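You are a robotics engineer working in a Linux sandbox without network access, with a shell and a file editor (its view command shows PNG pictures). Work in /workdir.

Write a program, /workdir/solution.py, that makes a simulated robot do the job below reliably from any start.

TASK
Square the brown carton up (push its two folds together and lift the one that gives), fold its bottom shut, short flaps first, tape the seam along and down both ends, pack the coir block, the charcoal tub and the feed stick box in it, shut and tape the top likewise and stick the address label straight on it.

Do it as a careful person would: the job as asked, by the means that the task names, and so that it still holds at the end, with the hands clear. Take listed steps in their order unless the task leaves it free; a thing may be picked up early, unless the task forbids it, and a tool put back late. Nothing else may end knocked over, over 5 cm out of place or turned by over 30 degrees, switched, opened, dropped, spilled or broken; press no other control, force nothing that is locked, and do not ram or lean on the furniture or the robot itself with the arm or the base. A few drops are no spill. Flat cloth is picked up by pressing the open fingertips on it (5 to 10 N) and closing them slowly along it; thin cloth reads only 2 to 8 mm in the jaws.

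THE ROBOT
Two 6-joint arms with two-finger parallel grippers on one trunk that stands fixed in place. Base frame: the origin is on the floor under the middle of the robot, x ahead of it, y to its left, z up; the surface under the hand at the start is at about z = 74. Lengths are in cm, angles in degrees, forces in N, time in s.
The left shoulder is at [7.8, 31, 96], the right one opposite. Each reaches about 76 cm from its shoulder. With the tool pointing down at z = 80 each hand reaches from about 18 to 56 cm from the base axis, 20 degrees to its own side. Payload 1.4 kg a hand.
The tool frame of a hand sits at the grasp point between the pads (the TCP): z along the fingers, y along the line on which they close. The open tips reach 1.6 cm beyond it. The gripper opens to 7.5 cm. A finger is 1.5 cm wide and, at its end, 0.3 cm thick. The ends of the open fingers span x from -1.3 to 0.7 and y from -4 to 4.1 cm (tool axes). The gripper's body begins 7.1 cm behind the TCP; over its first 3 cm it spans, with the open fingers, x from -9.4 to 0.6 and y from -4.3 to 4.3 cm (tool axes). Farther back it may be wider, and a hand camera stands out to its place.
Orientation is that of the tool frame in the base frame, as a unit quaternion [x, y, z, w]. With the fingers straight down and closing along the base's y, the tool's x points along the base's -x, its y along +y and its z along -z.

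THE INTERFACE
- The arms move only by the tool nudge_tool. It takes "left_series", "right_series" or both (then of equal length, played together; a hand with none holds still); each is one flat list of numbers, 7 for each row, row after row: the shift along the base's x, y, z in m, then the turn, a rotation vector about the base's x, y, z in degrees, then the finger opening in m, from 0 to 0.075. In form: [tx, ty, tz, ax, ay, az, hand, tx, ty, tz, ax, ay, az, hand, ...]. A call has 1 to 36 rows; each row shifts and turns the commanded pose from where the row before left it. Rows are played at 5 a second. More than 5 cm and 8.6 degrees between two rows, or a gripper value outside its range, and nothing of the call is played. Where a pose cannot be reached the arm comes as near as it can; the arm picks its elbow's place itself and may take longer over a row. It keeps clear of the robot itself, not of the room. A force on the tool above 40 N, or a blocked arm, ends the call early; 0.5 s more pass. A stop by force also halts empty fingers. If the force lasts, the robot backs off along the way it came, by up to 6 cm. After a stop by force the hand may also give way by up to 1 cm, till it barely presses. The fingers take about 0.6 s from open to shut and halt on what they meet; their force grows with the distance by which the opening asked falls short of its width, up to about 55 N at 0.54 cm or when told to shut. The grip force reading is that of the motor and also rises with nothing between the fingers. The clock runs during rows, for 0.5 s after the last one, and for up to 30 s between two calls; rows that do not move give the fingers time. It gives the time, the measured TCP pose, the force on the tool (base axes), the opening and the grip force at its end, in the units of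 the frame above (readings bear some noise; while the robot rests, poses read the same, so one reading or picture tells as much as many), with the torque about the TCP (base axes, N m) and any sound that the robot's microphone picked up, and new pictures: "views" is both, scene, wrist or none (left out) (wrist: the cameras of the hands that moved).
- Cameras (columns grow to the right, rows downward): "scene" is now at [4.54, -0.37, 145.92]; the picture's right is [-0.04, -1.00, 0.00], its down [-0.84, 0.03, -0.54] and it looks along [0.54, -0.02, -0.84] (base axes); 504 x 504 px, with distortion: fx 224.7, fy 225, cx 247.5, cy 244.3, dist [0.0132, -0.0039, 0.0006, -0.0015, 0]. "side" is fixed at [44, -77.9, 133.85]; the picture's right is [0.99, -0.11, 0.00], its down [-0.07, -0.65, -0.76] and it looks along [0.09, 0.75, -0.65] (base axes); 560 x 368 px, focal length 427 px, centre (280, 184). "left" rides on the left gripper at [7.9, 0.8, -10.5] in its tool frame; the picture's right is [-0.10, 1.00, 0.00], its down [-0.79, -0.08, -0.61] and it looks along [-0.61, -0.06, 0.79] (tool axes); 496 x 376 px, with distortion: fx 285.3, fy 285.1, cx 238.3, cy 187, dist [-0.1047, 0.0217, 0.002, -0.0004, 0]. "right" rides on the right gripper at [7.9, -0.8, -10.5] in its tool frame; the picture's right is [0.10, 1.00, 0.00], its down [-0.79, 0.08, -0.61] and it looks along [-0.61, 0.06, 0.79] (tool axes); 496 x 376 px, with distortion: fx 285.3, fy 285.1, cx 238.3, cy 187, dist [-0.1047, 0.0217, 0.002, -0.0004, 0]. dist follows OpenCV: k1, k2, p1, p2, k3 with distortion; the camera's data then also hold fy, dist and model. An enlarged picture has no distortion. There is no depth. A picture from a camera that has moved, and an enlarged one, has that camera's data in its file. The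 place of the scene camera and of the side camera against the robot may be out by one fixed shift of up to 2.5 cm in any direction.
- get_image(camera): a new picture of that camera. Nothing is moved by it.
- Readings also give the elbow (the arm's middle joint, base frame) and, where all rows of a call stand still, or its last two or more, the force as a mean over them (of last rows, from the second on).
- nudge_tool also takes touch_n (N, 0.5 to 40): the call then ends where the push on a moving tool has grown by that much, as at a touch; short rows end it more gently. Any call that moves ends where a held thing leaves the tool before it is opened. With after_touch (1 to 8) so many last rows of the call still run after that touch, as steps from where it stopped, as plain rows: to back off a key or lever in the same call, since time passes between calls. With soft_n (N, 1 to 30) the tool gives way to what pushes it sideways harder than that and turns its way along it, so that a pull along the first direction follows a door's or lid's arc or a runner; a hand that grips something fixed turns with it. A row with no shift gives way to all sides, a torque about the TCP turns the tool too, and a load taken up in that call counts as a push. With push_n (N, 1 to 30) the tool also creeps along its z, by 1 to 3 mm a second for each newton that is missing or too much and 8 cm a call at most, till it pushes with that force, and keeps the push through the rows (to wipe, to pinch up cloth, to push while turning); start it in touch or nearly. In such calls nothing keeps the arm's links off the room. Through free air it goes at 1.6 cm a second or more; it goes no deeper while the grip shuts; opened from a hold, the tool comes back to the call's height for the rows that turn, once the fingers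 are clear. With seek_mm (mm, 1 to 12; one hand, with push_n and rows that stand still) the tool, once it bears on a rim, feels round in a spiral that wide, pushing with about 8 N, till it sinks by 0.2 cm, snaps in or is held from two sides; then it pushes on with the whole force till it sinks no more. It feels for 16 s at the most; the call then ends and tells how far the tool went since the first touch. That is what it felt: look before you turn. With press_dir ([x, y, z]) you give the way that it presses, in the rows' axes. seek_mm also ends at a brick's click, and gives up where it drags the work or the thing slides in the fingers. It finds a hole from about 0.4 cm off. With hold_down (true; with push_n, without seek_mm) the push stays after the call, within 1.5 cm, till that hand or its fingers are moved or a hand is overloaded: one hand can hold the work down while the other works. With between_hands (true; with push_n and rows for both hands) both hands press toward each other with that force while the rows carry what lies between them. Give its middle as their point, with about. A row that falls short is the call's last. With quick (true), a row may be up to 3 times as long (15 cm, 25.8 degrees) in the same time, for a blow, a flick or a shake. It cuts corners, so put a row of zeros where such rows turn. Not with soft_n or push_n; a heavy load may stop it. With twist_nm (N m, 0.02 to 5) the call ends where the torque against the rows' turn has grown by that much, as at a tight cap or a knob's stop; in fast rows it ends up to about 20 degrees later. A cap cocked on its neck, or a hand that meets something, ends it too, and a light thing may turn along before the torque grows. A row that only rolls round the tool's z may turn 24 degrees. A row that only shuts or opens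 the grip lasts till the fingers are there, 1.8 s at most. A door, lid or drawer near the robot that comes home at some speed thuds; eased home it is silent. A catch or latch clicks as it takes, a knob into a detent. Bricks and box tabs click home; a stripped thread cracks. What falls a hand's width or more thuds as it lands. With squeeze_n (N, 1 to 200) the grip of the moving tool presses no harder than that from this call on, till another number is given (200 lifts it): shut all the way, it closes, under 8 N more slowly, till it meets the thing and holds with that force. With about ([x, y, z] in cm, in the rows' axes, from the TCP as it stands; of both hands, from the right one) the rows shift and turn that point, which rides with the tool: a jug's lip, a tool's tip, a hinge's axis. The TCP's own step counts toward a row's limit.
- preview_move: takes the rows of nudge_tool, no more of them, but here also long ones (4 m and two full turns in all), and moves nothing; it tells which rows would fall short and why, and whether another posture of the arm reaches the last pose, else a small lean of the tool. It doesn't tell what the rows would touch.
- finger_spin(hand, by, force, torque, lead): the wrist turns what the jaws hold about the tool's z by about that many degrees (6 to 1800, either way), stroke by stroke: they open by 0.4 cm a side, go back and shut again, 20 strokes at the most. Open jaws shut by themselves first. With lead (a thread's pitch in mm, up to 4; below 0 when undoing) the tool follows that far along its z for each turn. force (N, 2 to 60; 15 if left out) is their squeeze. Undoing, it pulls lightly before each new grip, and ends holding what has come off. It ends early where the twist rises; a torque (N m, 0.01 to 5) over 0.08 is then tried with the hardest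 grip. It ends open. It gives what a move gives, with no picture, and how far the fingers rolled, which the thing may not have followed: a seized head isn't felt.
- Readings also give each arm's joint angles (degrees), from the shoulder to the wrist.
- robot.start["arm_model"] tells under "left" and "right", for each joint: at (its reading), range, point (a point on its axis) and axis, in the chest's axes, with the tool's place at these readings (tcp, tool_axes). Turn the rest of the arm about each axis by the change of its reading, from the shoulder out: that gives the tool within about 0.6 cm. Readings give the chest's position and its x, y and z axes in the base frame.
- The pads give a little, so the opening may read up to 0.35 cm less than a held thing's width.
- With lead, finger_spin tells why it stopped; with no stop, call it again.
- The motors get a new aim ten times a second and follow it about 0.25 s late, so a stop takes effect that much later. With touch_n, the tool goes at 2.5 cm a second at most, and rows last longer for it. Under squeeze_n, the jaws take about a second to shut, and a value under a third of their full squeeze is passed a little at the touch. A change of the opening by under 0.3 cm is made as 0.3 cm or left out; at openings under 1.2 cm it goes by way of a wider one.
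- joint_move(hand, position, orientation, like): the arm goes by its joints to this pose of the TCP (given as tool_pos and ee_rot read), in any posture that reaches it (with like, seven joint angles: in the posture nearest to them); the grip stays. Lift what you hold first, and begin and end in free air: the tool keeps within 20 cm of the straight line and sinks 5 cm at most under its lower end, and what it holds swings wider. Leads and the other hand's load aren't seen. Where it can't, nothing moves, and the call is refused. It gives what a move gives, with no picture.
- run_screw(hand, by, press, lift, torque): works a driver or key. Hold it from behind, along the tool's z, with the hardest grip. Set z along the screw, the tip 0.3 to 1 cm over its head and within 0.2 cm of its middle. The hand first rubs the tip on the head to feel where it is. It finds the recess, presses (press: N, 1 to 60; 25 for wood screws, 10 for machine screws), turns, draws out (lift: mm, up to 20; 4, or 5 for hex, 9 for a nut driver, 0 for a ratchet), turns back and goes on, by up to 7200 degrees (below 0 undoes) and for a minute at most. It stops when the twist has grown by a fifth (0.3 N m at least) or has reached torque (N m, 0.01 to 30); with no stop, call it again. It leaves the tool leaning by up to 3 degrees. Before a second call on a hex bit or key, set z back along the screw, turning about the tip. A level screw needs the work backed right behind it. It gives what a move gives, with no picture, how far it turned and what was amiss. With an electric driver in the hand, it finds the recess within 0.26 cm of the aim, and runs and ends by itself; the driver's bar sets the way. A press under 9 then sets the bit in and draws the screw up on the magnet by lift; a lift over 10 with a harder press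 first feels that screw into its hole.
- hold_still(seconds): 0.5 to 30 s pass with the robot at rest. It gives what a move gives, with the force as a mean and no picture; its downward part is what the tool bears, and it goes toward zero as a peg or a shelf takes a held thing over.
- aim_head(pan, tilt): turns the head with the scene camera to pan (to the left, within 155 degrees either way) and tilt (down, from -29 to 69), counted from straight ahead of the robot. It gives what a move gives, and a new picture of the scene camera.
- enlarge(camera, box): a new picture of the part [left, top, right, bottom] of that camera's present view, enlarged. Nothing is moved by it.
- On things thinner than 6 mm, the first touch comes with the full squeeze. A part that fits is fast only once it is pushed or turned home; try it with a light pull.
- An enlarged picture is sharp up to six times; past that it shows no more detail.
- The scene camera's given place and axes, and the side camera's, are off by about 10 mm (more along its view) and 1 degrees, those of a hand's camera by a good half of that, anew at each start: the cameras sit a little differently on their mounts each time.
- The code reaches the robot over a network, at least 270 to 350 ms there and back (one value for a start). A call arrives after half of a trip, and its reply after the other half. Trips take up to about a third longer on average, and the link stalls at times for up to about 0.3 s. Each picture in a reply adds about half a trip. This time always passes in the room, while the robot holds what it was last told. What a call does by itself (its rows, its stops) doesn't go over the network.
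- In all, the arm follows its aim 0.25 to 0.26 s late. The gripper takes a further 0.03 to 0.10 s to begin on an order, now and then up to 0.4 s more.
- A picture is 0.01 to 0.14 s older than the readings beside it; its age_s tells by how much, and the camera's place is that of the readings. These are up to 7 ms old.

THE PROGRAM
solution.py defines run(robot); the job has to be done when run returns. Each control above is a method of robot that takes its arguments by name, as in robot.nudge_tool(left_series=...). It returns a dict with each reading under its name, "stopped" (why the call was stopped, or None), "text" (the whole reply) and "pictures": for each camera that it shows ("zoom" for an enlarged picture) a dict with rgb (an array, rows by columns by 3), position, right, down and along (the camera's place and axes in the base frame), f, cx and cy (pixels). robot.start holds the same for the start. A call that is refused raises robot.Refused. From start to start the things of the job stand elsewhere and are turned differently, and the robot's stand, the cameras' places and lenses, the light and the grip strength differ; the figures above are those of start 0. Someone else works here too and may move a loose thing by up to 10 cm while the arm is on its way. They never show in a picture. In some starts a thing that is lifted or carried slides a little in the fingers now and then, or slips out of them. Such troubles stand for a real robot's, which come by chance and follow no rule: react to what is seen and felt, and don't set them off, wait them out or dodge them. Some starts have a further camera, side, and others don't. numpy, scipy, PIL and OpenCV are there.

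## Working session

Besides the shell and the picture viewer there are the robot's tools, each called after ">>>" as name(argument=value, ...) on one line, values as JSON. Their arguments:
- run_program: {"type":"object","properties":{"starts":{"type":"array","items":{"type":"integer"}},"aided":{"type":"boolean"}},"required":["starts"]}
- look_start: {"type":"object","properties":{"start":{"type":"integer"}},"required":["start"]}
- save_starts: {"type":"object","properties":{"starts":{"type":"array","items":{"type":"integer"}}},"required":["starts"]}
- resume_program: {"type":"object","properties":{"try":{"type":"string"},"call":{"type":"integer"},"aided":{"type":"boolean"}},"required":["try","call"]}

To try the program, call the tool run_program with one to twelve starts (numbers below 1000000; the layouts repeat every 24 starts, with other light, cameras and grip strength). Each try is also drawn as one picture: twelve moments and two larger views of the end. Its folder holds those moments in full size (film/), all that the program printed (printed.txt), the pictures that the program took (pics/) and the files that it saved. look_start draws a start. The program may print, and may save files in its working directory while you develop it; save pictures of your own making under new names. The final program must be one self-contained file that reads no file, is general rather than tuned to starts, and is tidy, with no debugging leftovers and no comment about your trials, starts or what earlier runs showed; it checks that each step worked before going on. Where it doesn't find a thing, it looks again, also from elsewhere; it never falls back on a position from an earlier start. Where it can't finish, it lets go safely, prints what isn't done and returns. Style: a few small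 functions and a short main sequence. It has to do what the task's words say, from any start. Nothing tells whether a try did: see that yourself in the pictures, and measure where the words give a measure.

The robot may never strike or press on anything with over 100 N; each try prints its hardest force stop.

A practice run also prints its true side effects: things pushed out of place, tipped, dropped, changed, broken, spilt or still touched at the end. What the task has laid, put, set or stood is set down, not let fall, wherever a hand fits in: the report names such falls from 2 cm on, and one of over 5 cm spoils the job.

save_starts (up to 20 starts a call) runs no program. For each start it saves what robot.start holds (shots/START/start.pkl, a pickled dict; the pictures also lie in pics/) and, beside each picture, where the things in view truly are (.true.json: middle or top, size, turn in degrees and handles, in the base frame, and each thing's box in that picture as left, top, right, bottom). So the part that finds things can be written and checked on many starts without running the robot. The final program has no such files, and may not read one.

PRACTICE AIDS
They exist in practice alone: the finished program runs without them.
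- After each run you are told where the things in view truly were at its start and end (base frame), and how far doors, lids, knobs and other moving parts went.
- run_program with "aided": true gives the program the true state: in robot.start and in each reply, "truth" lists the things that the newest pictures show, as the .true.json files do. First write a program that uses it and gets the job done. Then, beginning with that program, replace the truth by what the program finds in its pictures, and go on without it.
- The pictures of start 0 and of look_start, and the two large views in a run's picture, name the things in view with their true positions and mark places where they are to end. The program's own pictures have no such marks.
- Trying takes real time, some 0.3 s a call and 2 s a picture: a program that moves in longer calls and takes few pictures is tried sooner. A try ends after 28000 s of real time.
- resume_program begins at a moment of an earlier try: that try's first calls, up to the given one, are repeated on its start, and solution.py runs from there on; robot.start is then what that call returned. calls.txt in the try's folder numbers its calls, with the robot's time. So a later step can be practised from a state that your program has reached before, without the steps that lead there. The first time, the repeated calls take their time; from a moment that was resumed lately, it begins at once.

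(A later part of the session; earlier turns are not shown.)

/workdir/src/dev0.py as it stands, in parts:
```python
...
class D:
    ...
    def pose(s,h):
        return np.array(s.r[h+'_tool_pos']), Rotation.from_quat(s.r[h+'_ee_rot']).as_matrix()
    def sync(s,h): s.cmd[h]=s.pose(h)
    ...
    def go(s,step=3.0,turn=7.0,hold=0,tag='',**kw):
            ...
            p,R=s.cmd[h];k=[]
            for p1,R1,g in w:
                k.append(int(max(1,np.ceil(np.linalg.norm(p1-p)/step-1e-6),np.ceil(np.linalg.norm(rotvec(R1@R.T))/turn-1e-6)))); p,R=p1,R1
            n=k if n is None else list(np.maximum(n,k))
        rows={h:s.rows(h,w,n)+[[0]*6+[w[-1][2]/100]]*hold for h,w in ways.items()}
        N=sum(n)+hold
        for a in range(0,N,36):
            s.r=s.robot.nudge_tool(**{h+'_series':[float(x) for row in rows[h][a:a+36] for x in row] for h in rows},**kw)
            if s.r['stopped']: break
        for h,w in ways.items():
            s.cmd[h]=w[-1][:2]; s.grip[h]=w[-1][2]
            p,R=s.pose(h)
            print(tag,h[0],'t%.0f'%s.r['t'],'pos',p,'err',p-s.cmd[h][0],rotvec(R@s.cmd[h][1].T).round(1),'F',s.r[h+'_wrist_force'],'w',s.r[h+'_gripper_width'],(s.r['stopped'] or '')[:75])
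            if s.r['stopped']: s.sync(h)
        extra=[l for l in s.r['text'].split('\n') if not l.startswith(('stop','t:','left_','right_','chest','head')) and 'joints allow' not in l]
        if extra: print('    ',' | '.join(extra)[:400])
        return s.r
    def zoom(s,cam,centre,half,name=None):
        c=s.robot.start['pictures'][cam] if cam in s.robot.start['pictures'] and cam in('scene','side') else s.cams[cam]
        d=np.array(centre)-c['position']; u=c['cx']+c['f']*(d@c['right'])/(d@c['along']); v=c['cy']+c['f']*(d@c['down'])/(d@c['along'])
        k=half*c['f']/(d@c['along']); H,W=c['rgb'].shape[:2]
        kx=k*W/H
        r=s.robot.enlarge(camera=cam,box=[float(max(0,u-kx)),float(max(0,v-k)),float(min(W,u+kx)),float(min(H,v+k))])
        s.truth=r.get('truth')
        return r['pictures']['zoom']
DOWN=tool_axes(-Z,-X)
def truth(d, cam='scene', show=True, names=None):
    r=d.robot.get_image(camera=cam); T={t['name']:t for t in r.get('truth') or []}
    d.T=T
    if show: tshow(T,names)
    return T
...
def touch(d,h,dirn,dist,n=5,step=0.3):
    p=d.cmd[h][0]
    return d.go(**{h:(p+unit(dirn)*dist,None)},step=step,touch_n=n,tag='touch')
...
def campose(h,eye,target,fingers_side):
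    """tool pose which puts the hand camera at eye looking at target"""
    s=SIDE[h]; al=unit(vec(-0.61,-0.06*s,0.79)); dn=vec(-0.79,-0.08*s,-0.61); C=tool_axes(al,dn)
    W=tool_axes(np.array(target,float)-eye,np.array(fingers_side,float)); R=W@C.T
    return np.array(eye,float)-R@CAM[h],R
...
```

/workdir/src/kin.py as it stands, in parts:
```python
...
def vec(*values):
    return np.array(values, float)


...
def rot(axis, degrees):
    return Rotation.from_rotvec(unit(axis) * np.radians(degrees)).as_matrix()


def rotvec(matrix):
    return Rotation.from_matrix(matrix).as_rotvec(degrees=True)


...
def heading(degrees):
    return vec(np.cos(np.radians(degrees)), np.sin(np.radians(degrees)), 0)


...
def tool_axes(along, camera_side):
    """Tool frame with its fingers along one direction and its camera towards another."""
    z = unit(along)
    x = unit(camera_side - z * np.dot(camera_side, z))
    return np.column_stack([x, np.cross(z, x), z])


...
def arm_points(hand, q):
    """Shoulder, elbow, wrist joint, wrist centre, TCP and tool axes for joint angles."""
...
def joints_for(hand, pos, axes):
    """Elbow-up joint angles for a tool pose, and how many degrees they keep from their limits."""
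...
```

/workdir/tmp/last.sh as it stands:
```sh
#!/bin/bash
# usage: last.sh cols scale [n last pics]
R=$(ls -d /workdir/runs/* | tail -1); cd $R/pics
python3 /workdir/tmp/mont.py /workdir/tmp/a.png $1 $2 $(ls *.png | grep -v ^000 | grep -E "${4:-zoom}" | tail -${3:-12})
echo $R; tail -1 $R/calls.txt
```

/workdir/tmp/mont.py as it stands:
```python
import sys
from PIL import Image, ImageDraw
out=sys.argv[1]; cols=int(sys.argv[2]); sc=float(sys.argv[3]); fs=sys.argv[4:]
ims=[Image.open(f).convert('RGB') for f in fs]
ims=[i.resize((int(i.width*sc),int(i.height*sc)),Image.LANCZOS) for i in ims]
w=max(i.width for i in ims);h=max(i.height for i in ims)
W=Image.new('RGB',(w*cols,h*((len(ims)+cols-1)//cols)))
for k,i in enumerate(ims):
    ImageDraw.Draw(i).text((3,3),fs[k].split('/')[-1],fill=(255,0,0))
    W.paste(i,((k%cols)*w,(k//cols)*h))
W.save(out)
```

View /workdir/tmp/a.png

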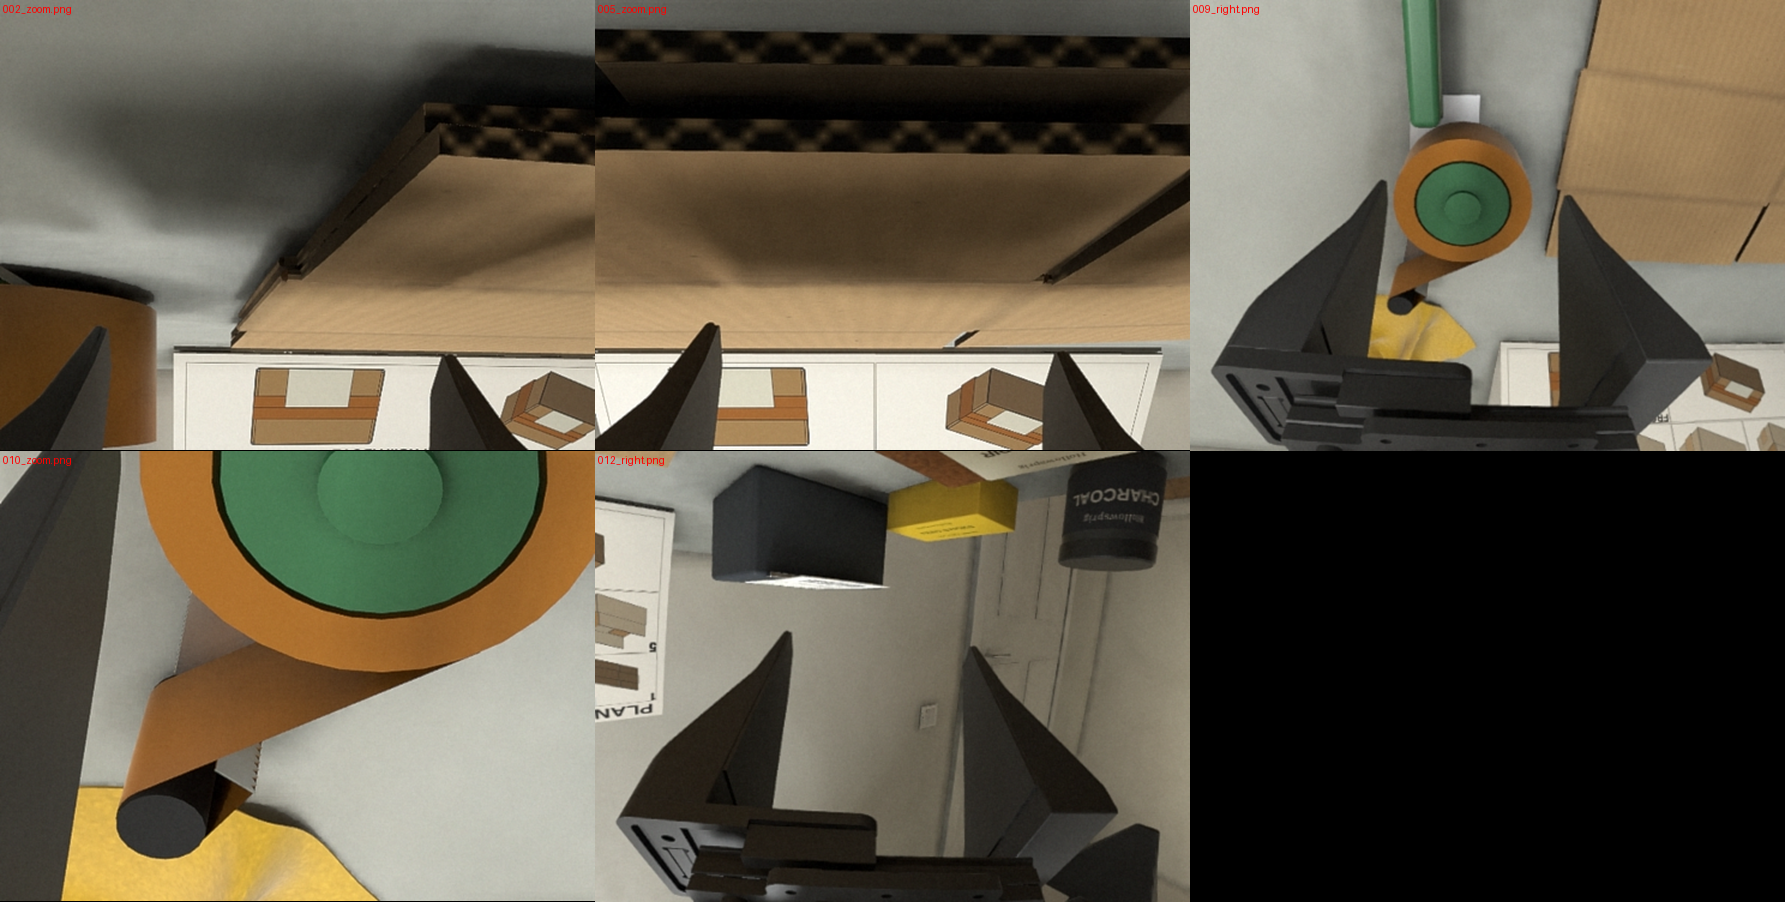

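```bash
cd /workdir; python3 - <<'E'
s=open('src/dev0.py').read()
s=s.replace("if s.r['stopped']: break","if s.r['stopped'] or 'out of reach' in s.r['text']: break")
s=s.replace("if s.r['stopped']: s.sync(h)","if s.r['stopped'] or 'out of reach' in s.r['text']: s.sync(h)")
s+='''
def jac(h,p,R):
    q,_=joints_for(h,p,R); J=np.zeros((6,6))
    for i in range(6):
        e=np.zeros(6);e[i]=0.01; a=arm_points(h,q+e); J[:3,i]=(a[4]-p)/0.01; J[3:,i]=rotvec(a[5]@R.T)/0.01
    return q,J
KP=vec(80,80,80,13,13,13)
def loaded(h,p,R,F,at=None):
    """command that makes the tool at p,R push with F (N) at point at"""
    q,J=jac(h,p,R); M=np.zeros(3) if at is None else np.cross((at-p)/100,F)
    tau=J[:3].T@F/100*57.3+J[3:].T@M
    a=arm_points(h,q+np.degrees(tau/KP)); return a[4],a[5]
def dq(d,h):
    a=joints_for(h,*d.cmd[h])[0]-joints_for(h,*d.pose(h))[0]
    p,R=d.pose(h); q,J=jac(h,p,R); tau=-(J[:3].T@np.array(d.r[h+'_wrist_force'])/100*57.3+J[3:].T@np.array(d.r[h+'_torque']))
    print('    dq',h,a,'tau',tau,'k',(tau/np.radians(a)).round(0))
'''
open('src/dev0.py','w').write(s)
E
cat > tmp/e.py <<'E'
def run(robot):
    d=D(robot)
    RL=rot(X,-12)@rot(Z,-10)@DOWN; RR=rot(X,12)@DOWN
    tipL=lambda p: np.array(p)-1.6*RL[:,2]
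    x=40.5
    d.go(left=[([40,5,90],RL,0),(tipL([x,-2.5,75.5]),RL,0)],right=[([x,-41.7,90],RR,0),([x,-41.7,77.1],RR,0)])
    touch(d,'left',-Z,3,8); touch(d,'right',-Z,3,8)
    pl=d.cmd['left'][0].copy(); pr=d.cmd['right'][0]+[0,1.2,0.1]
    for F,up in [(5,0),(10,0),(10,2),(15,2),(20,2),(25,2),(29,2),(33,2)]:
        p=pr+Z*up
        d.go(left=loaded('left',pl,RL,vec(0,-F,-5),pl+1.4*RL[:,2]),right=loaded('right',p,RR,vec(0,F,0),p+1*RR[:,2]),step=0.4,turn=1.5,hold=2)
        if F in(20,29): dq(d,'left'); dq(d,'right')
        if F>15: truth(d)
    d.zoom('scene',[43,-22,78],24)
E
./b.py src/kin.py src/dev0.py tmp/e.py
```

```text
(no output)
```

>>> run_program(starts=[1], aided=true)

```text
start 1: the program ran to its end; ended at 32 s after 16 calls; force stops 0; side effects: none; picture: runs/012_start1/film.png
truly, at the start (base frame, cm): brown carton middle [43.0, -14.5, 74.2], turned -90.0 degrees; coir block middle [34.0, 3.0, 75.8], turned -2.0 degrees; brown carton inside top [38.5, -14.5, 81.8], turned -90.0 degrees; charcoal tub middle [35.0, 15.2, 76.8], turned -20.0 degrees; feed stick box middle [45.6, 13.3, 75.5], turned 180.0 degrees; address label middle [54.5, 7.0, 81.5], turned -90.0 degrees; brown carton back bottom flap middle [34.1, -29.5, 75.1], turned to 0.0 degrees (shut 90.0, open 0.0); brown carton back wall middle [43.0, -29.5, 75.1], turned to 178.0 degrees (shut 90.0, open 0.0); brown carton right bottom flap middle [34.5, -33.0, 74.4], turned to -0.0 degrees (shut 90.0, open 0.0); brown carton front bottom flap middle [34.1, -14.5, 74.2], turned to 0.0 degrees (shut 90.0, open 0.0); brown carton right wall middle [43.0, -33.0, 74.4], turned to 2.0 degrees (shut 90.0, open 0.0); brown carton left bottom flap middle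 [34.5, -11.0, 74.8], turned to 0.0 degrees (shut 90.0, open 0.0); brown carton left wall middle [43.0, -11.0, 74.8], turned to 2.0 degrees (shut 90.0, open 0.0); brown carton back top flap middle [51.9, -29.5, 75.1], turned to 0.0 degrees (shut 90.0, open 0.0); brown carton right top flap middle [51.5, -33.0, 74.4], turned to -0.0 degrees (shut 90.0, open 0.0); brown carton front top flap middle [51.9, -14.5, 74.2], turned to 0.0 degrees (shut 90.0, open 0.0)
truly, at the end (base frame, cm): brown carton middle [43.1, -9.8, 74.2], turned -92.0 degrees; coir block middle [34.0, 4.0, 75.8], turned 0.0 degrees; brown carton inside top [38.6, -9.6, 81.8], turned -92.0 degrees; charcoal tub middle [35.0, 15.2, 76.8], turned -20.0 degrees; feed stick box middle [45.6, 13.3, 75.5], turned 180.0 degrees; address label middle [54.5, 7.0, 81.5], turned -90.0 degrees; brown carton right bottom flap middle [33.9, -28.0, 74.4], turned to -0.0 degrees (shut 90.0, open 0.0); brown carton back bottom flap middle [33.6, -24.4, 75.1], turned to 0.0 degrees (shut 90.0, open 0.0); brown carton back wall middle [42.5, -24.8, 75.1], turned to 178.0 degrees (shut 90.0, open 0.0); brown carton right wall middle [42.4, -28.3, 74.4], turned to 2.0 degrees (shut 90.0, open 0.0); brown carton front bottom flap middle [34.2, -9.5, 74.2], turned to 0.0 degrees (shut 90.0, open 0.0); brown carton right top flap middle [50.9, -28.6, 74.4], turned to -0.0 degrees (shut 90.0, open 0.0); brown carton back top flap middle [51.4, -25.1, 75.1], turned to 0.0 degrees (shut 90.0, open 0.0); brown carton left bottom flap middle [34.7, -6.0, 74.8], turned to 0.0 degrees (shut 90.0, open 0.0); brown carton left wall middle [43.2, -6.3, 74.8], turned to 2.0 degrees (shut 90.0, open 0.0); brown carton front top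 flap middle [52.0, -10.1, 74.2], turned to 0.0 degrees (shut 90.0, open 0.0)
truly, parts that move: brown carton back bottom flap turns from 90 (shut) to 0 (open) degrees: 0 at the start, 0 to 0 on the way, 0 at the end; brown carton back wall turns from 90 (shut) to 0 (open) degrees: 178 at the start, 178 to 178 on the way, 178 at the end; brown carton right bottom flap turns from 90 (shut) to 0 (open) degrees: -0 at the start, -0 to -0 on the way, -0 at the end; brown carton front bottom flap turns from 90 (shut) to 0 (open) degrees: 0 at the start, 0 to 0 on the way, 0 at the end; brown carton right wall turns from 90 (shut) to 0 (open) degrees: 2 at the start, 2 to 2 on the way, 2 at the end; brown carton left bottom flap turns from 90 (shut) to 0 (open) degrees: 0 at the start, 0 to 0 on the way, 0 at the end; brown carton left wall turns from 90 (shut) to 0 (open) degrees: 2 at the start, 2 to 2 on the way, 2 at the end; brown carton back top flap turns from 90 (shut) to 0 (open) degrees: 0 at the start, 0 to 0 on the way, 0 at the end
] F [-0.6, 9.2, 12.2] w 0.0 
 r t11 pos [ 40.6  -40.45  75.61] err [ 0.56 -2.53 -0.3 ] [-6.7 -1.5  1.4] F [-0.1, -8.8, 4.0] w 0.0 
 l t14 pos [40.38 -6.63 76.03] err [-0.07 -0.07 -0.06] [ 0.3  0.1 -0.3] F [-0.8, 1.2, -0.5] w 0.0 
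 r t14 pos [ 39.59 -36.23  75.88] err [ 0.12 -0.42 -0.25] [-1.2 -0.3  0.4] F [-1.0, 0.1, 0.7] w 0.0 
 l t16 pos [40.38 -6.64 76.03] err [-0.07 -0.08 -0.06] [ 0.3  0.1 -0.3] F [-1.5, 0.4, 0.3] w 0.0 
 r t16 pos [ 39.59 -36.27  77.78] err [ 0.06 -0.44 -0.37] [-0.8  0.3  0.1] F [0.1, 0.2, -1.0] w 0.0 
 l t19 pos [40.66 -9.12 77.21] err [ 0.17  0.04 -0.15] [0.2 0.  0.1] F [1.0, -0.3, -0.2] w 0.0 
 r t19 pos [ 39.06 -34.06  78.21] err [ 0.1  -0.27 -0.29] [-0.4 -0.2 -0.1] F [-1.7, 0.3, 0.3] w 0.0 
 l t22 pos [ 40.61 -11.75  78.8 ] err [ 0.23 -0.06  0.  ] [ 0.2 -0.2 -0. ] F [-2.3, 1.6, 0.9] w 0.0 
 r t22 pos [ 38.58 -32.1   78.72] err [ 0.21 -0.29 -0.24] [-0.8 -0.3  0.3] F [-1.4, -0.3, 0.7] w 0.0 
    dq left [-0.04 -0.47  1.02 -0.55  0.26 -0.17] tau [ 0.42 -0.03 -0.61 -0.57 -0.19 -0.02] k [-599.    3.  -34.   59.  -43.    7.]
    dq right [ 0.04 -0.41  0.5   0.26 -0.73  0.21] tau [ 0.12  0.   -0.37 -0.33 -0.09  0.01] k [182.  -0. -42. -72.   7.   3.]
   T: FBF=0 FTF=0 KBF=0 KW=178 LBF=0 LTF=0 LW=2 RBF=-0 RTF=-0 RW=2 inside [38.6, -9.6, 81.8] yaw-92.0 tiltNone
 l t25 pos [ 40.09 -14.1   80.25] err [-0.    0.03 -0.15] [0.1 0.1 0.1] F [2.2, -1.9, -1.5] w 0.0 
 r t25 pos [ 37.81 -30.11  79.37] err [ 0.04 -0.21 -0.15] [-0.5  0.2 -0. ] F [-1.9, 0.6, 0.1] w 0.0 
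   T: FBF=0 FTF=0 KBF=0 KTF=0 KW=178 LBF=0 LW=2 RBF=-0 RTF=-0 RW=2 inside [38.6, -9.6, 81.8] yaw-92.0 tiltNone
 l t28 pos [ 39.83 -16.05  81.68] err [ 0.09 -0.05 -0.11] [ 0.4 -0.   0. ] F [0.6, -1.3, 0.1] w 0.0 
 r t28 pos [ 37.27 -28.52  79.91] err [-0.02 -0.09 -0.13] [-0.8 -0.2  0.3] F [1.7, -0.5, -0.7] w 0.0 
    dq left [ 0.04 -0.54  0.96 -0.71  0.26 -0.09] tau [ 0.16  0.25  0.41  0.28 -0.    0.03] k [225. -26.  24. -22.  -1. -19.]
    dq right [-0.15  0.2  -0.29  0.49 -0.7  -0.12] tau [ 0.15  0.11  0.57  0.45 -0.02  0.07] k [ -57.   32. -112.   53.    2.  -33.]
   T: FBF=0 FTF=0 KBF=0 KTF=0 KW=178 LBF=0 LW=2 RBF=-0 RTF=-0 RW=2 inside [38.6, -9.6, 81.8] yaw-92.0 tiltNone
 l t31 pos [ 39.26 -17.81  83.12] err [-0.01 -0.03 -0.14] [ 0.1 -0.2  0.1] F [2.0, -1.3, -0.9] w 0.0 
 r t31 pos [ 36.84 -27.16  80.54] err [ 0.02 -0.15 -0.07] [-0.5 -0.   0.1] F [-0.1, -0.6, -0.2] w 0.0 
   T: FBF=0 FTF=0 KBF=0 KTF=0 KW=178 LBF=0 LW=2 RBF=-0 RTF=-0 RW=2 inside [38.6, -9.6, 81.8] yaw-92.0 tiltNone
```

```bash
cd /workdir; cat > tmp/e.py <<'E'
def run(robot):
    d=D(robot)
    RL=rot(X,-15)@rot(Y,-35)@tool_axes(-Z,Y); RR=rot(X,20)@DOWN
    tip=lambda p,R: np.array(p)-1.6*R[:,2]
    d.go(left=[([28,0,92],RL,0),(tip([29,-14,75.5],RL),RL,0)],right=[([39,-42.2,90],RR,0),(tip([39,-41.5,75.5],RR),RR,0)])
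    touch(d,'left',-Z,3,8); touch(d,'right',-Z,3,8)
    d.go(left=(d.cmd['left'][0]+Z*0.5,))
    d.go(left=(d.cmd['left'][0]+X*2.5,),step=0.3)
    d.go(left=(d.cmd['left'][0]-Z*1.0,),step=0.3)
    d.zoom('scene',[31,-14,75],8)
    truth(d)
    d.go(right=(d.cmd['right'][0]+[0,2,0.1],),step=0.3)
    p=d.cmd['right'][0].copy()
    d.go(right=(p+[0,0.5,1.5],),step=0.3)
    truth(d)
    d.go(right=(p+[0,1.2,3],),step=0.3)
    truth(d)
    d.zoom('scene',[43,-22,78],24)
E
./b.py src/kin.py src/dev0.py tmp/e.py
```

```text
(no output)
```

>>> run_program(starts=[1], aided=true)

```text
start 1: the program ran to its end; ended at 23 s after 14 calls; force stops 0; side effects: none; picture: runs/013_start1/film.png
truly, at the start (base frame, cm): brown carton middle [43.0, -14.5, 74.2], turned -90.0 degrees; coir block middle [34.0, 3.0, 75.8], turned -2.0 degrees; brown carton inside top [38.5, -14.5, 81.8], turned -90.0 degrees; charcoal tub middle [35.0, 15.2, 76.8], turned -20.0 degrees; feed stick box middle [45.6, 13.3, 75.5], turned 180.0 degrees; address label middle [54.5, 7.0, 81.5], turned -90.0 degrees; brown carton back bottom flap middle [34.1, -29.5, 75.1], turned to 0.0 degrees (shut 90.0, open 0.0); brown carton back wall middle [43.0, -29.5, 75.1], turned to 178.0 degrees (shut 90.0, open 0.0); brown carton right bottom flap middle [34.5, -33.0, 74.4], turned to -0.0 degrees (shut 90.0, open 0.0); brown carton front bottom flap middle [34.1, -14.5, 74.2], turned to 0.0 degrees (shut 90.0, open 0.0); brown carton right wall middle [43.0, -33.0, 74.4], turned to 2.0 degrees (shut 90.0, open 0.0); brown carton left bottom flap middle [34.5, -11.0, 74.8], turned to 0.0 degrees (shut 90.0, open 0.0); brown carton left wall middle [43.0, -11.0, 74.8],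 turned to 2.0 degrees (shut 90.0, open 0.0); brown carton back top flap middle [51.9, -29.5, 75.1], turned to 0.0 degrees (shut 90.0, open 0.0); brown carton right top flap middle [51.5, -33.0, 74.4], turned to -0.0 degrees (shut 90.0, open 0.0); brown carton front top flap middle [51.9, -14.5, 74.2], turned to 0.0 degrees (shut 90.0, open 0.0)
truly, at the end (base frame, cm): brown carton middle [43.4, -13.1, 74.2], turned -91.0 degrees; coir block middle [34.0, 3.0, 75.8], turned -2.0 degrees; brown carton inside top [38.9, -13.0, 81.8], turned -91.0 degrees; charcoal tub middle [35.0, 15.2, 76.8], turned -20.0 degrees; feed stick box middle [45.6, 13.3, 75.5], turned 180.0 degrees; address label middle [54.5, 7.0, 81.5], turned -90.0 degrees; brown carton front bottom flap middle [34.5, -12.9, 74.2], turned to 0.0 degrees (shut 90.0, open 0.0); brown carton left bottom flap middle [35.0, -9.4, 74.8], turned to 0.0 degrees (shut 90.0, open 0.0); brown carton right wall middle [43.0, -31.6, 74.4], turned to 2.0 degrees (shut 90.0, open 0.0); brown carton right bottom flap middle [34.5, -31.4, 74.4], turned to -0.0 degrees (shut 90.0, open 0.0); brown carton back wall middle [43.1, -28.0, 75.1], turned to 178.0 degrees (shut 90.0, open 0.0); brown carton back bottom flap middle [34.2, -27.9, 75.1], turned to 0.0 degrees (shut 90.0, open 0.0); green tape gun middle [44.7, -50.1, 76.9], turned 4.0 degrees; brown carton right top flap middle [51.5, -31.7, 74.4], turned to -0.0 degrees (shut 90.0, open 0.0); brown carton left wall middle [43.5, -9.5, 74.8], turned to 2.0 degrees (shut 90.0, open 0.0); brown carton back top flap middle [52.0, -28.2, 75.1], turned to 0.0 degrees (shut 90.0, open 0.0)
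truly, parts that move: brown carton back bottom flap turns from 90 (shut) to 0 (open) degrees: 0 at the start, 0 to 0 on the way, 0 at the end; brown carton back wall turns from 90 (shut) to 0 (open) degrees: 178 at the start, 178 to 178 on the way, 178 at the end; brown carton right bottom flap turns from 90 (shut) to 0 (open) degrees: -0 at the start, -0 to -0 on the way, -0 at the end; brown carton front bottom flap turns from 90 (shut) to 0 (open) degrees: 0 at the start, 0 to 0 on the way, 0 at the end; brown carton right wall turns from 90 (shut) to 0 (open) degrees: 2 at the start, 2 to 2 on the way, 2 at the end; brown carton left bottom flap turns from 90 (shut) to 0 (open) degrees: 0 at the start, 0 to 0 on the way, 0 at the end; brown carton left wall turns from 90 (shut) to 0 (open) degrees: 2 at the start, 2 to 2 on the way, 2 at the end; brown carton back top flap turns from 90 (shut) to 0 (open) degrees: 0 at the start, 0 to 0 on the way, 0 at the end
 l t5 pos [ 28.42 -13.51  76.36] err [ 0.34  0.15 -0.41] [ 0.6  0.5 -0.2] F [-0.9, 5.0, 1.4] w 0.0 
 r t5 pos [ 38.71 -42.12  76.87] err [-0.29 -0.07 -0.13] [-0.5 -0.2 -0.4] F [-0.9, 1.4, 1.1] w 0.0 
touch l t7 pos [ 28.24 -13.76  75.43] err [ 0.16 -0.1   1.66] [-0.3  0.1 -0.2] F [0.8, -0.4, -0.5] w 0.0 stopped in row 7 (left hand): the force on the tool changed by as much as w
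touch r t9 pos [ 38.5  -41.35  76.04] err [-0.5   0.7   2.04] [ 2.   0.2 -0.2] F [-0.5, -0.6, 1.8] w 0.0 stopped in row 7 (right hand): the force on the tool changed by as much as 
 l t10 pos [ 28.33 -13.74  75.79] err [ 0.09  0.02 -0.14] [-0.  -0.   0.1] F [-0.2, 0.3, -0.5] w 0.0 
 l t13 pos [ 30.76 -13.7   76.02] err [0.02 0.06 0.09] [ 0.  -0.1  0.1] F [0.4, 0.1, -0.3] w 0.0 
 l t15 pos [ 30.73 -13.84  75.  ] err [-0.01 -0.08  0.07] [-0.  -0.2  0.1] F [-1.2, 3.2, 1.1] w 0.0 
   T: FBF=0 KBF=0 KTF=0 KW=178 LBF=0 LW=2 RBF=-0 RTF=-0 RW=2 inside [38.5, -14.5, 81.8] yaw-90.0 tiltNone
 r t18 pos [ 38.66 -39.62  75.91] err [ 0.16 -0.27 -0.23] [-0.7 -0.2  0.1] F [1.7, -1.3, -1.5] w 0.0 
 r t20 pos [ 38.63 -39.2   77.44] err [ 0.13 -0.35 -0.2 ] [-0.9 -0.2 -0. ] F [0.8, -0.3, -1.0] w 0.0 
   T: FBF=0 KBF=0 KTF=0 KW=178 LBF=0 LW=2 RBF=-0 RTF=-0 RW=2 inside [38.9, -13.0, 81.8] yaw-91.0 tiltNone
 r t22 pos [ 38.76 -38.63  78.8 ] err [ 0.26 -0.48 -0.34] [-1.  -0.2 -0. ] F [2.1, -1.4, -0.8] w 0.0 
   T: FBF=0 KBF=0 KTF=0 KW=178 LBF=0 LW=2 RBF=-0 RTF=-0 RW=2 inside [38.9, -13.0, 81.8] yaw-91.0 tiltNone
```

```bash
cd /workdir; tmp/last.sh 2 1
```

```text
/workdir/runs/013_start1
14 23.1 s enlarge
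```

View /workdir/tmp/a.png

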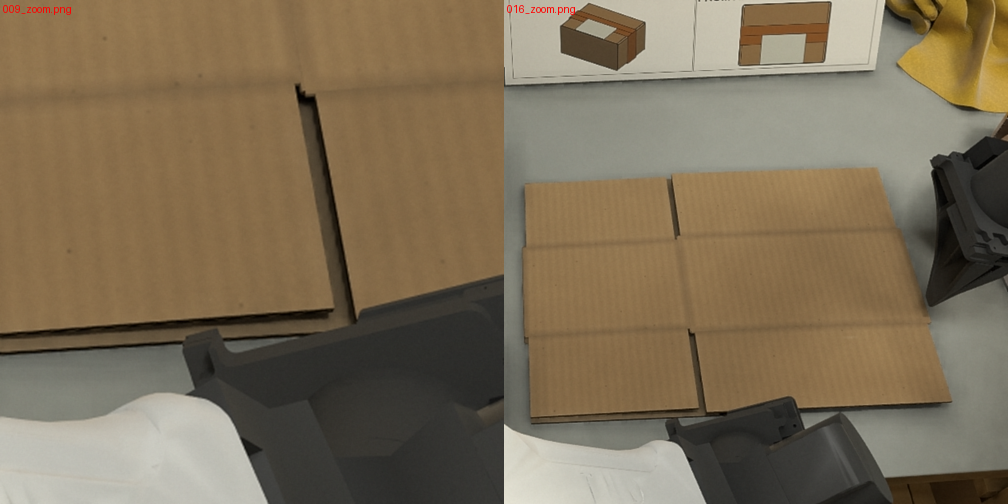

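```bash
cd /workdir; cat >> tmp/e.py <<'E'
    d.zoom('side',[28,-10,80],12)
    d.robot.get_image(camera='left')
    print(d.r['left_joint angles'], d.robot.start['pictures']['side']['position'])
E
./b.py src/kin.py src/dev0.py tmp/e.py -r last
```

```text
resume 013_start1 call 14 of 14
```

>>> resume_program(try="013_start1", call=14, aided=true)

```text
start 1: the program ran to its end; ended at 24 s after 2 calls; force stops 0; side effects: none; picture: runs/014_start1/film.png
truly, at the start (base frame, cm): brown carton middle [43.0, -14.5, 74.2], turned -90.0 degrees; coir block middle [34.0, 3.0, 75.8], turned -2.0 degrees; brown carton inside top [38.5, -14.5, 81.8], turned -90.0 degrees; charcoal tub middle [35.0, 15.2, 76.8], turned -20.0 degrees; feed stick box middle [45.6, 13.3, 75.5], turned 180.0 degrees; address label middle [54.5, 7.0, 81.5], turned -90.0 degrees; brown carton back bottom flap middle [34.1, -29.5, 75.1], turned to 0.0 degrees (shut 90.0, open 0.0); brown carton back wall middle [43.0, -29.5, 75.1], turned to 178.0 degrees (shut 90.0, open 0.0); brown carton right bottom flap middle [34.5, -33.0, 74.4], turned to -0.0 degrees (shut 90.0, open 0.0); brown carton front bottom flap middle [34.1, -14.5, 74.2], turned to 0.0 degrees (shut 90.0, open 0.0); brown carton right wall middle [43.0, -33.0, 74.4], turned to 2.0 degrees (shut 90.0, open 0.0); brown carton left bottom flap middle [34.5, -11.0, 74.8], turned to 0.0 degrees (shut 90.0, open 0.0); brown carton left wall middle [43.0, -11.0, 74.8], turned to 2.0 degrees (shut 90.0, open 0.0); brown carton back top flap middle [51.9, -29.5, 75.1], turned to 0.0 degrees (shut 90.0, open 0.0); brown carton right top flap middle [51.5, -33.0, 74.4], turned to -0.0 degrees (shut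 90.0, open 0.0); brown carton front top flap middle [51.9, -14.5, 74.2], turned to 0.0 degrees (shut 90.0, open 0.0)
truly, at the end (base frame, cm): coir block middle [34.0, 3.0, 75.8], turned -2.0 degrees; brown carton inside top [38.9, -13.0, 81.8], turned -91.0 degrees; charcoal tub middle [35.0, 15.2, 76.8], turned -20.0 degrees; feed stick box middle [45.6, 13.3, 75.5], turned 180.0 degrees; address label middle [54.5, 7.0, 81.5], turned -90.0 degrees; brown carton front bottom flap middle [34.5, -12.9, 74.2], turned to 0.0 degrees (shut 90.0, open 0.0); brown carton left bottom flap middle [35.0, -9.4, 74.8], turned to 0.0 degrees (shut 90.0, open 0.0); brown carton right wall middle [43.0, -31.6, 74.4], turned to 2.0 degrees (shut 90.0, open 0.0); brown carton right bottom flap middle [34.5, -31.4, 74.4], turned to -0.0 degrees (shut 90.0, open 0.0); brown carton back wall middle [43.1, -28.0, 75.1], turned to 178.0 degrees (shut 90.0, open 0.0); brown carton back bottom flap middle [34.2, -27.9, 75.1], turned to 0.0 degrees (shut 90.0, open 0.0); green tape gun middle [44.7, -50.1, 76.9], turned 4.0 degrees; brown carton right top flap middle [51.5, -31.7, 74.4], turned to -0.0 degrees (shut 90.0, open 0.0); brown carton left wall middle [43.5, -9.5, 74.8], turned to 2.0 degrees (shut 90.0, open 0.0); brown carton back top flap middle [52.0, -28.2, 75.1], turned to 0.0 degrees (shut 90.0, open 0.0); brown carton front top flap middle [52.3, -13.2, 74.2], turned to 0.0 degrees (shut 90.0, open 0.0)
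truly, parts that move: brown carton back bottom flap turns from 90 (shut) to 0 (open) degrees: 0 at the start, 0 to 0 on the way, 0 at the end; brown carton back wall turns from 90 (shut) to 0 (open) degrees: 178 at the start, 178 to 178 on the way, 178 at the end; brown carton right bottom flap turns from 90 (shut) to 0 (open) degrees: -0 at the start, -0 to -0 on the way, -0 at the end; brown carton front bottom flap turns from 90 (shut) to 0 (open) degrees: 0 at the start, 0 to 0 on the way, 0 at the end; brown carton right wall turns from 90 (shut) to 0 (open) degrees: 2 at the start, 2 to 2 on the way, 2 at the end; brown carton left bottom flap turns from 90 (shut) to 0 (open) degrees: 0 at the start, 0 to 0 on the way, 0 at the end; brown carton left wall turns from 90 (shut) to 0 (open) degrees: 2 at the start, 2 to 2 on the way, 2 at the end; brown carton back top flap turns from 90 (shut) to 0 (open) degrees: 0 at the start, 0 to 0 on the way, 0 at the end
[71.1, 54.9, 0.0, 86.1, 12.7, 118.2, -20.8] [  1.86 -94.62 162.83]
```

```bash
cd /workdir; tmp/last.sh 2 1.3 2 png; cat $(ls -d runs/* | tail -1)/calls.txt | tail -4
```

```text
/workdir/runs/014_start1
16 24.1 s get_image
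13 22.7 s get_image
14 23.1 s enlarge
15 23.6 s enlarge
16 24.1 s get_image
```

View /workdir/tmp/a.png

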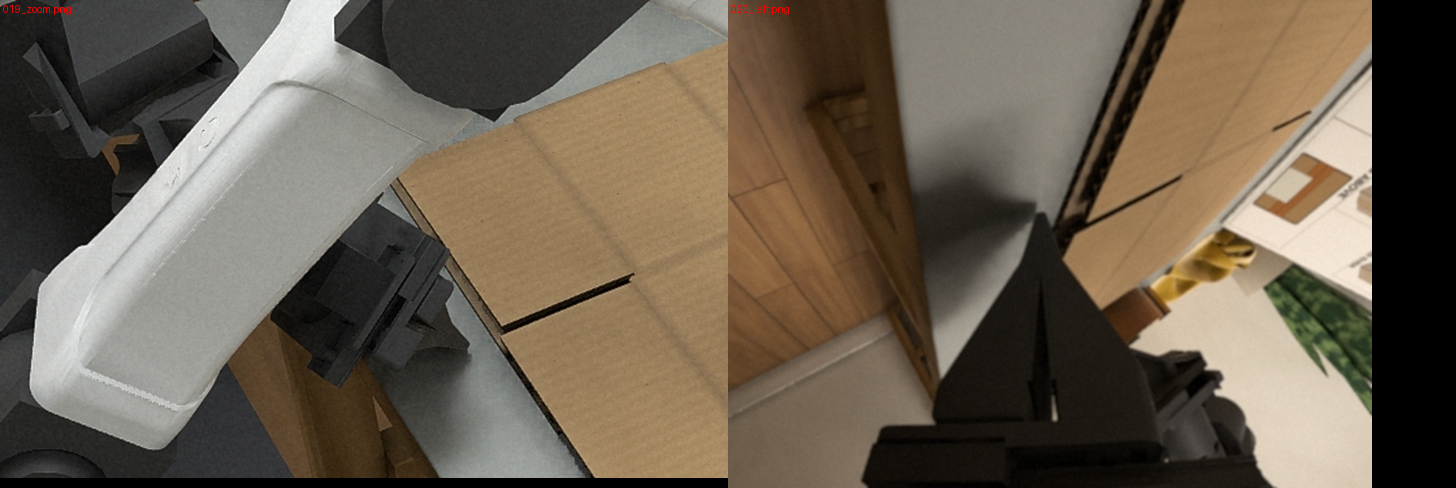

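```bash
cd /workdir
cat > tmp/e.py <<'E'
def run(robot):
    d=D(robot)
    rng=np.random.default_rng(1)
    T={t['name']:t for t in robot.start['truth']}
    c=np.array(T['brown carton back wall']['centre'])+[0,7,0]
    d.go(left=([28,40,97],DOWN))
    for h in ['right','left']:
        n=0; last=joints_for(h,*d.cmd[h])[0]
        while n<22:
            eye=c+[rng.uniform(-25,8),rng.uniform(-22,22),rng.uniform(22,36)]
            tg=c+[rng.uniform(-2,2),rng.uniform(-2,2),0]
            fs=heading(rng.uniform(-180,180))
            p,R=campose(h,eye,tg,fs); p,R=campose(h,eye,tg+R[:,0]*-7,fs)
            q,m=joints_for(h,p,R)
            if m<6 or p[2]<88 or p[0]<22 or np.abs(q-last).max()>70: continue
            way=[]
            for f in np.linspace(0,1,8)[1:]:
                a=arm_points(h,last+(q-last)*f); way.append((a[4],a[5]))
            if min(w[0][2] for w in way)<87: continue
            d.go(**{h:way},views='wrist',hold=2,step=4,turn=8)
            last=q; n+=1
        if h=='right':
            q=joints_for(h,vec(30,-48,96),DOWN)[0]
            d.go(right=[arm_points(h,last+(q-last)*f)[4:6] for f in np.linspace(0,1,10)[1:]])
            d.zoom('scene',c,24)
            d.go(left=([30,10,96],DOWN))
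E
./b.py src/kin.py src/dev0.py tmp/e.py
```

```text
(no output)
```

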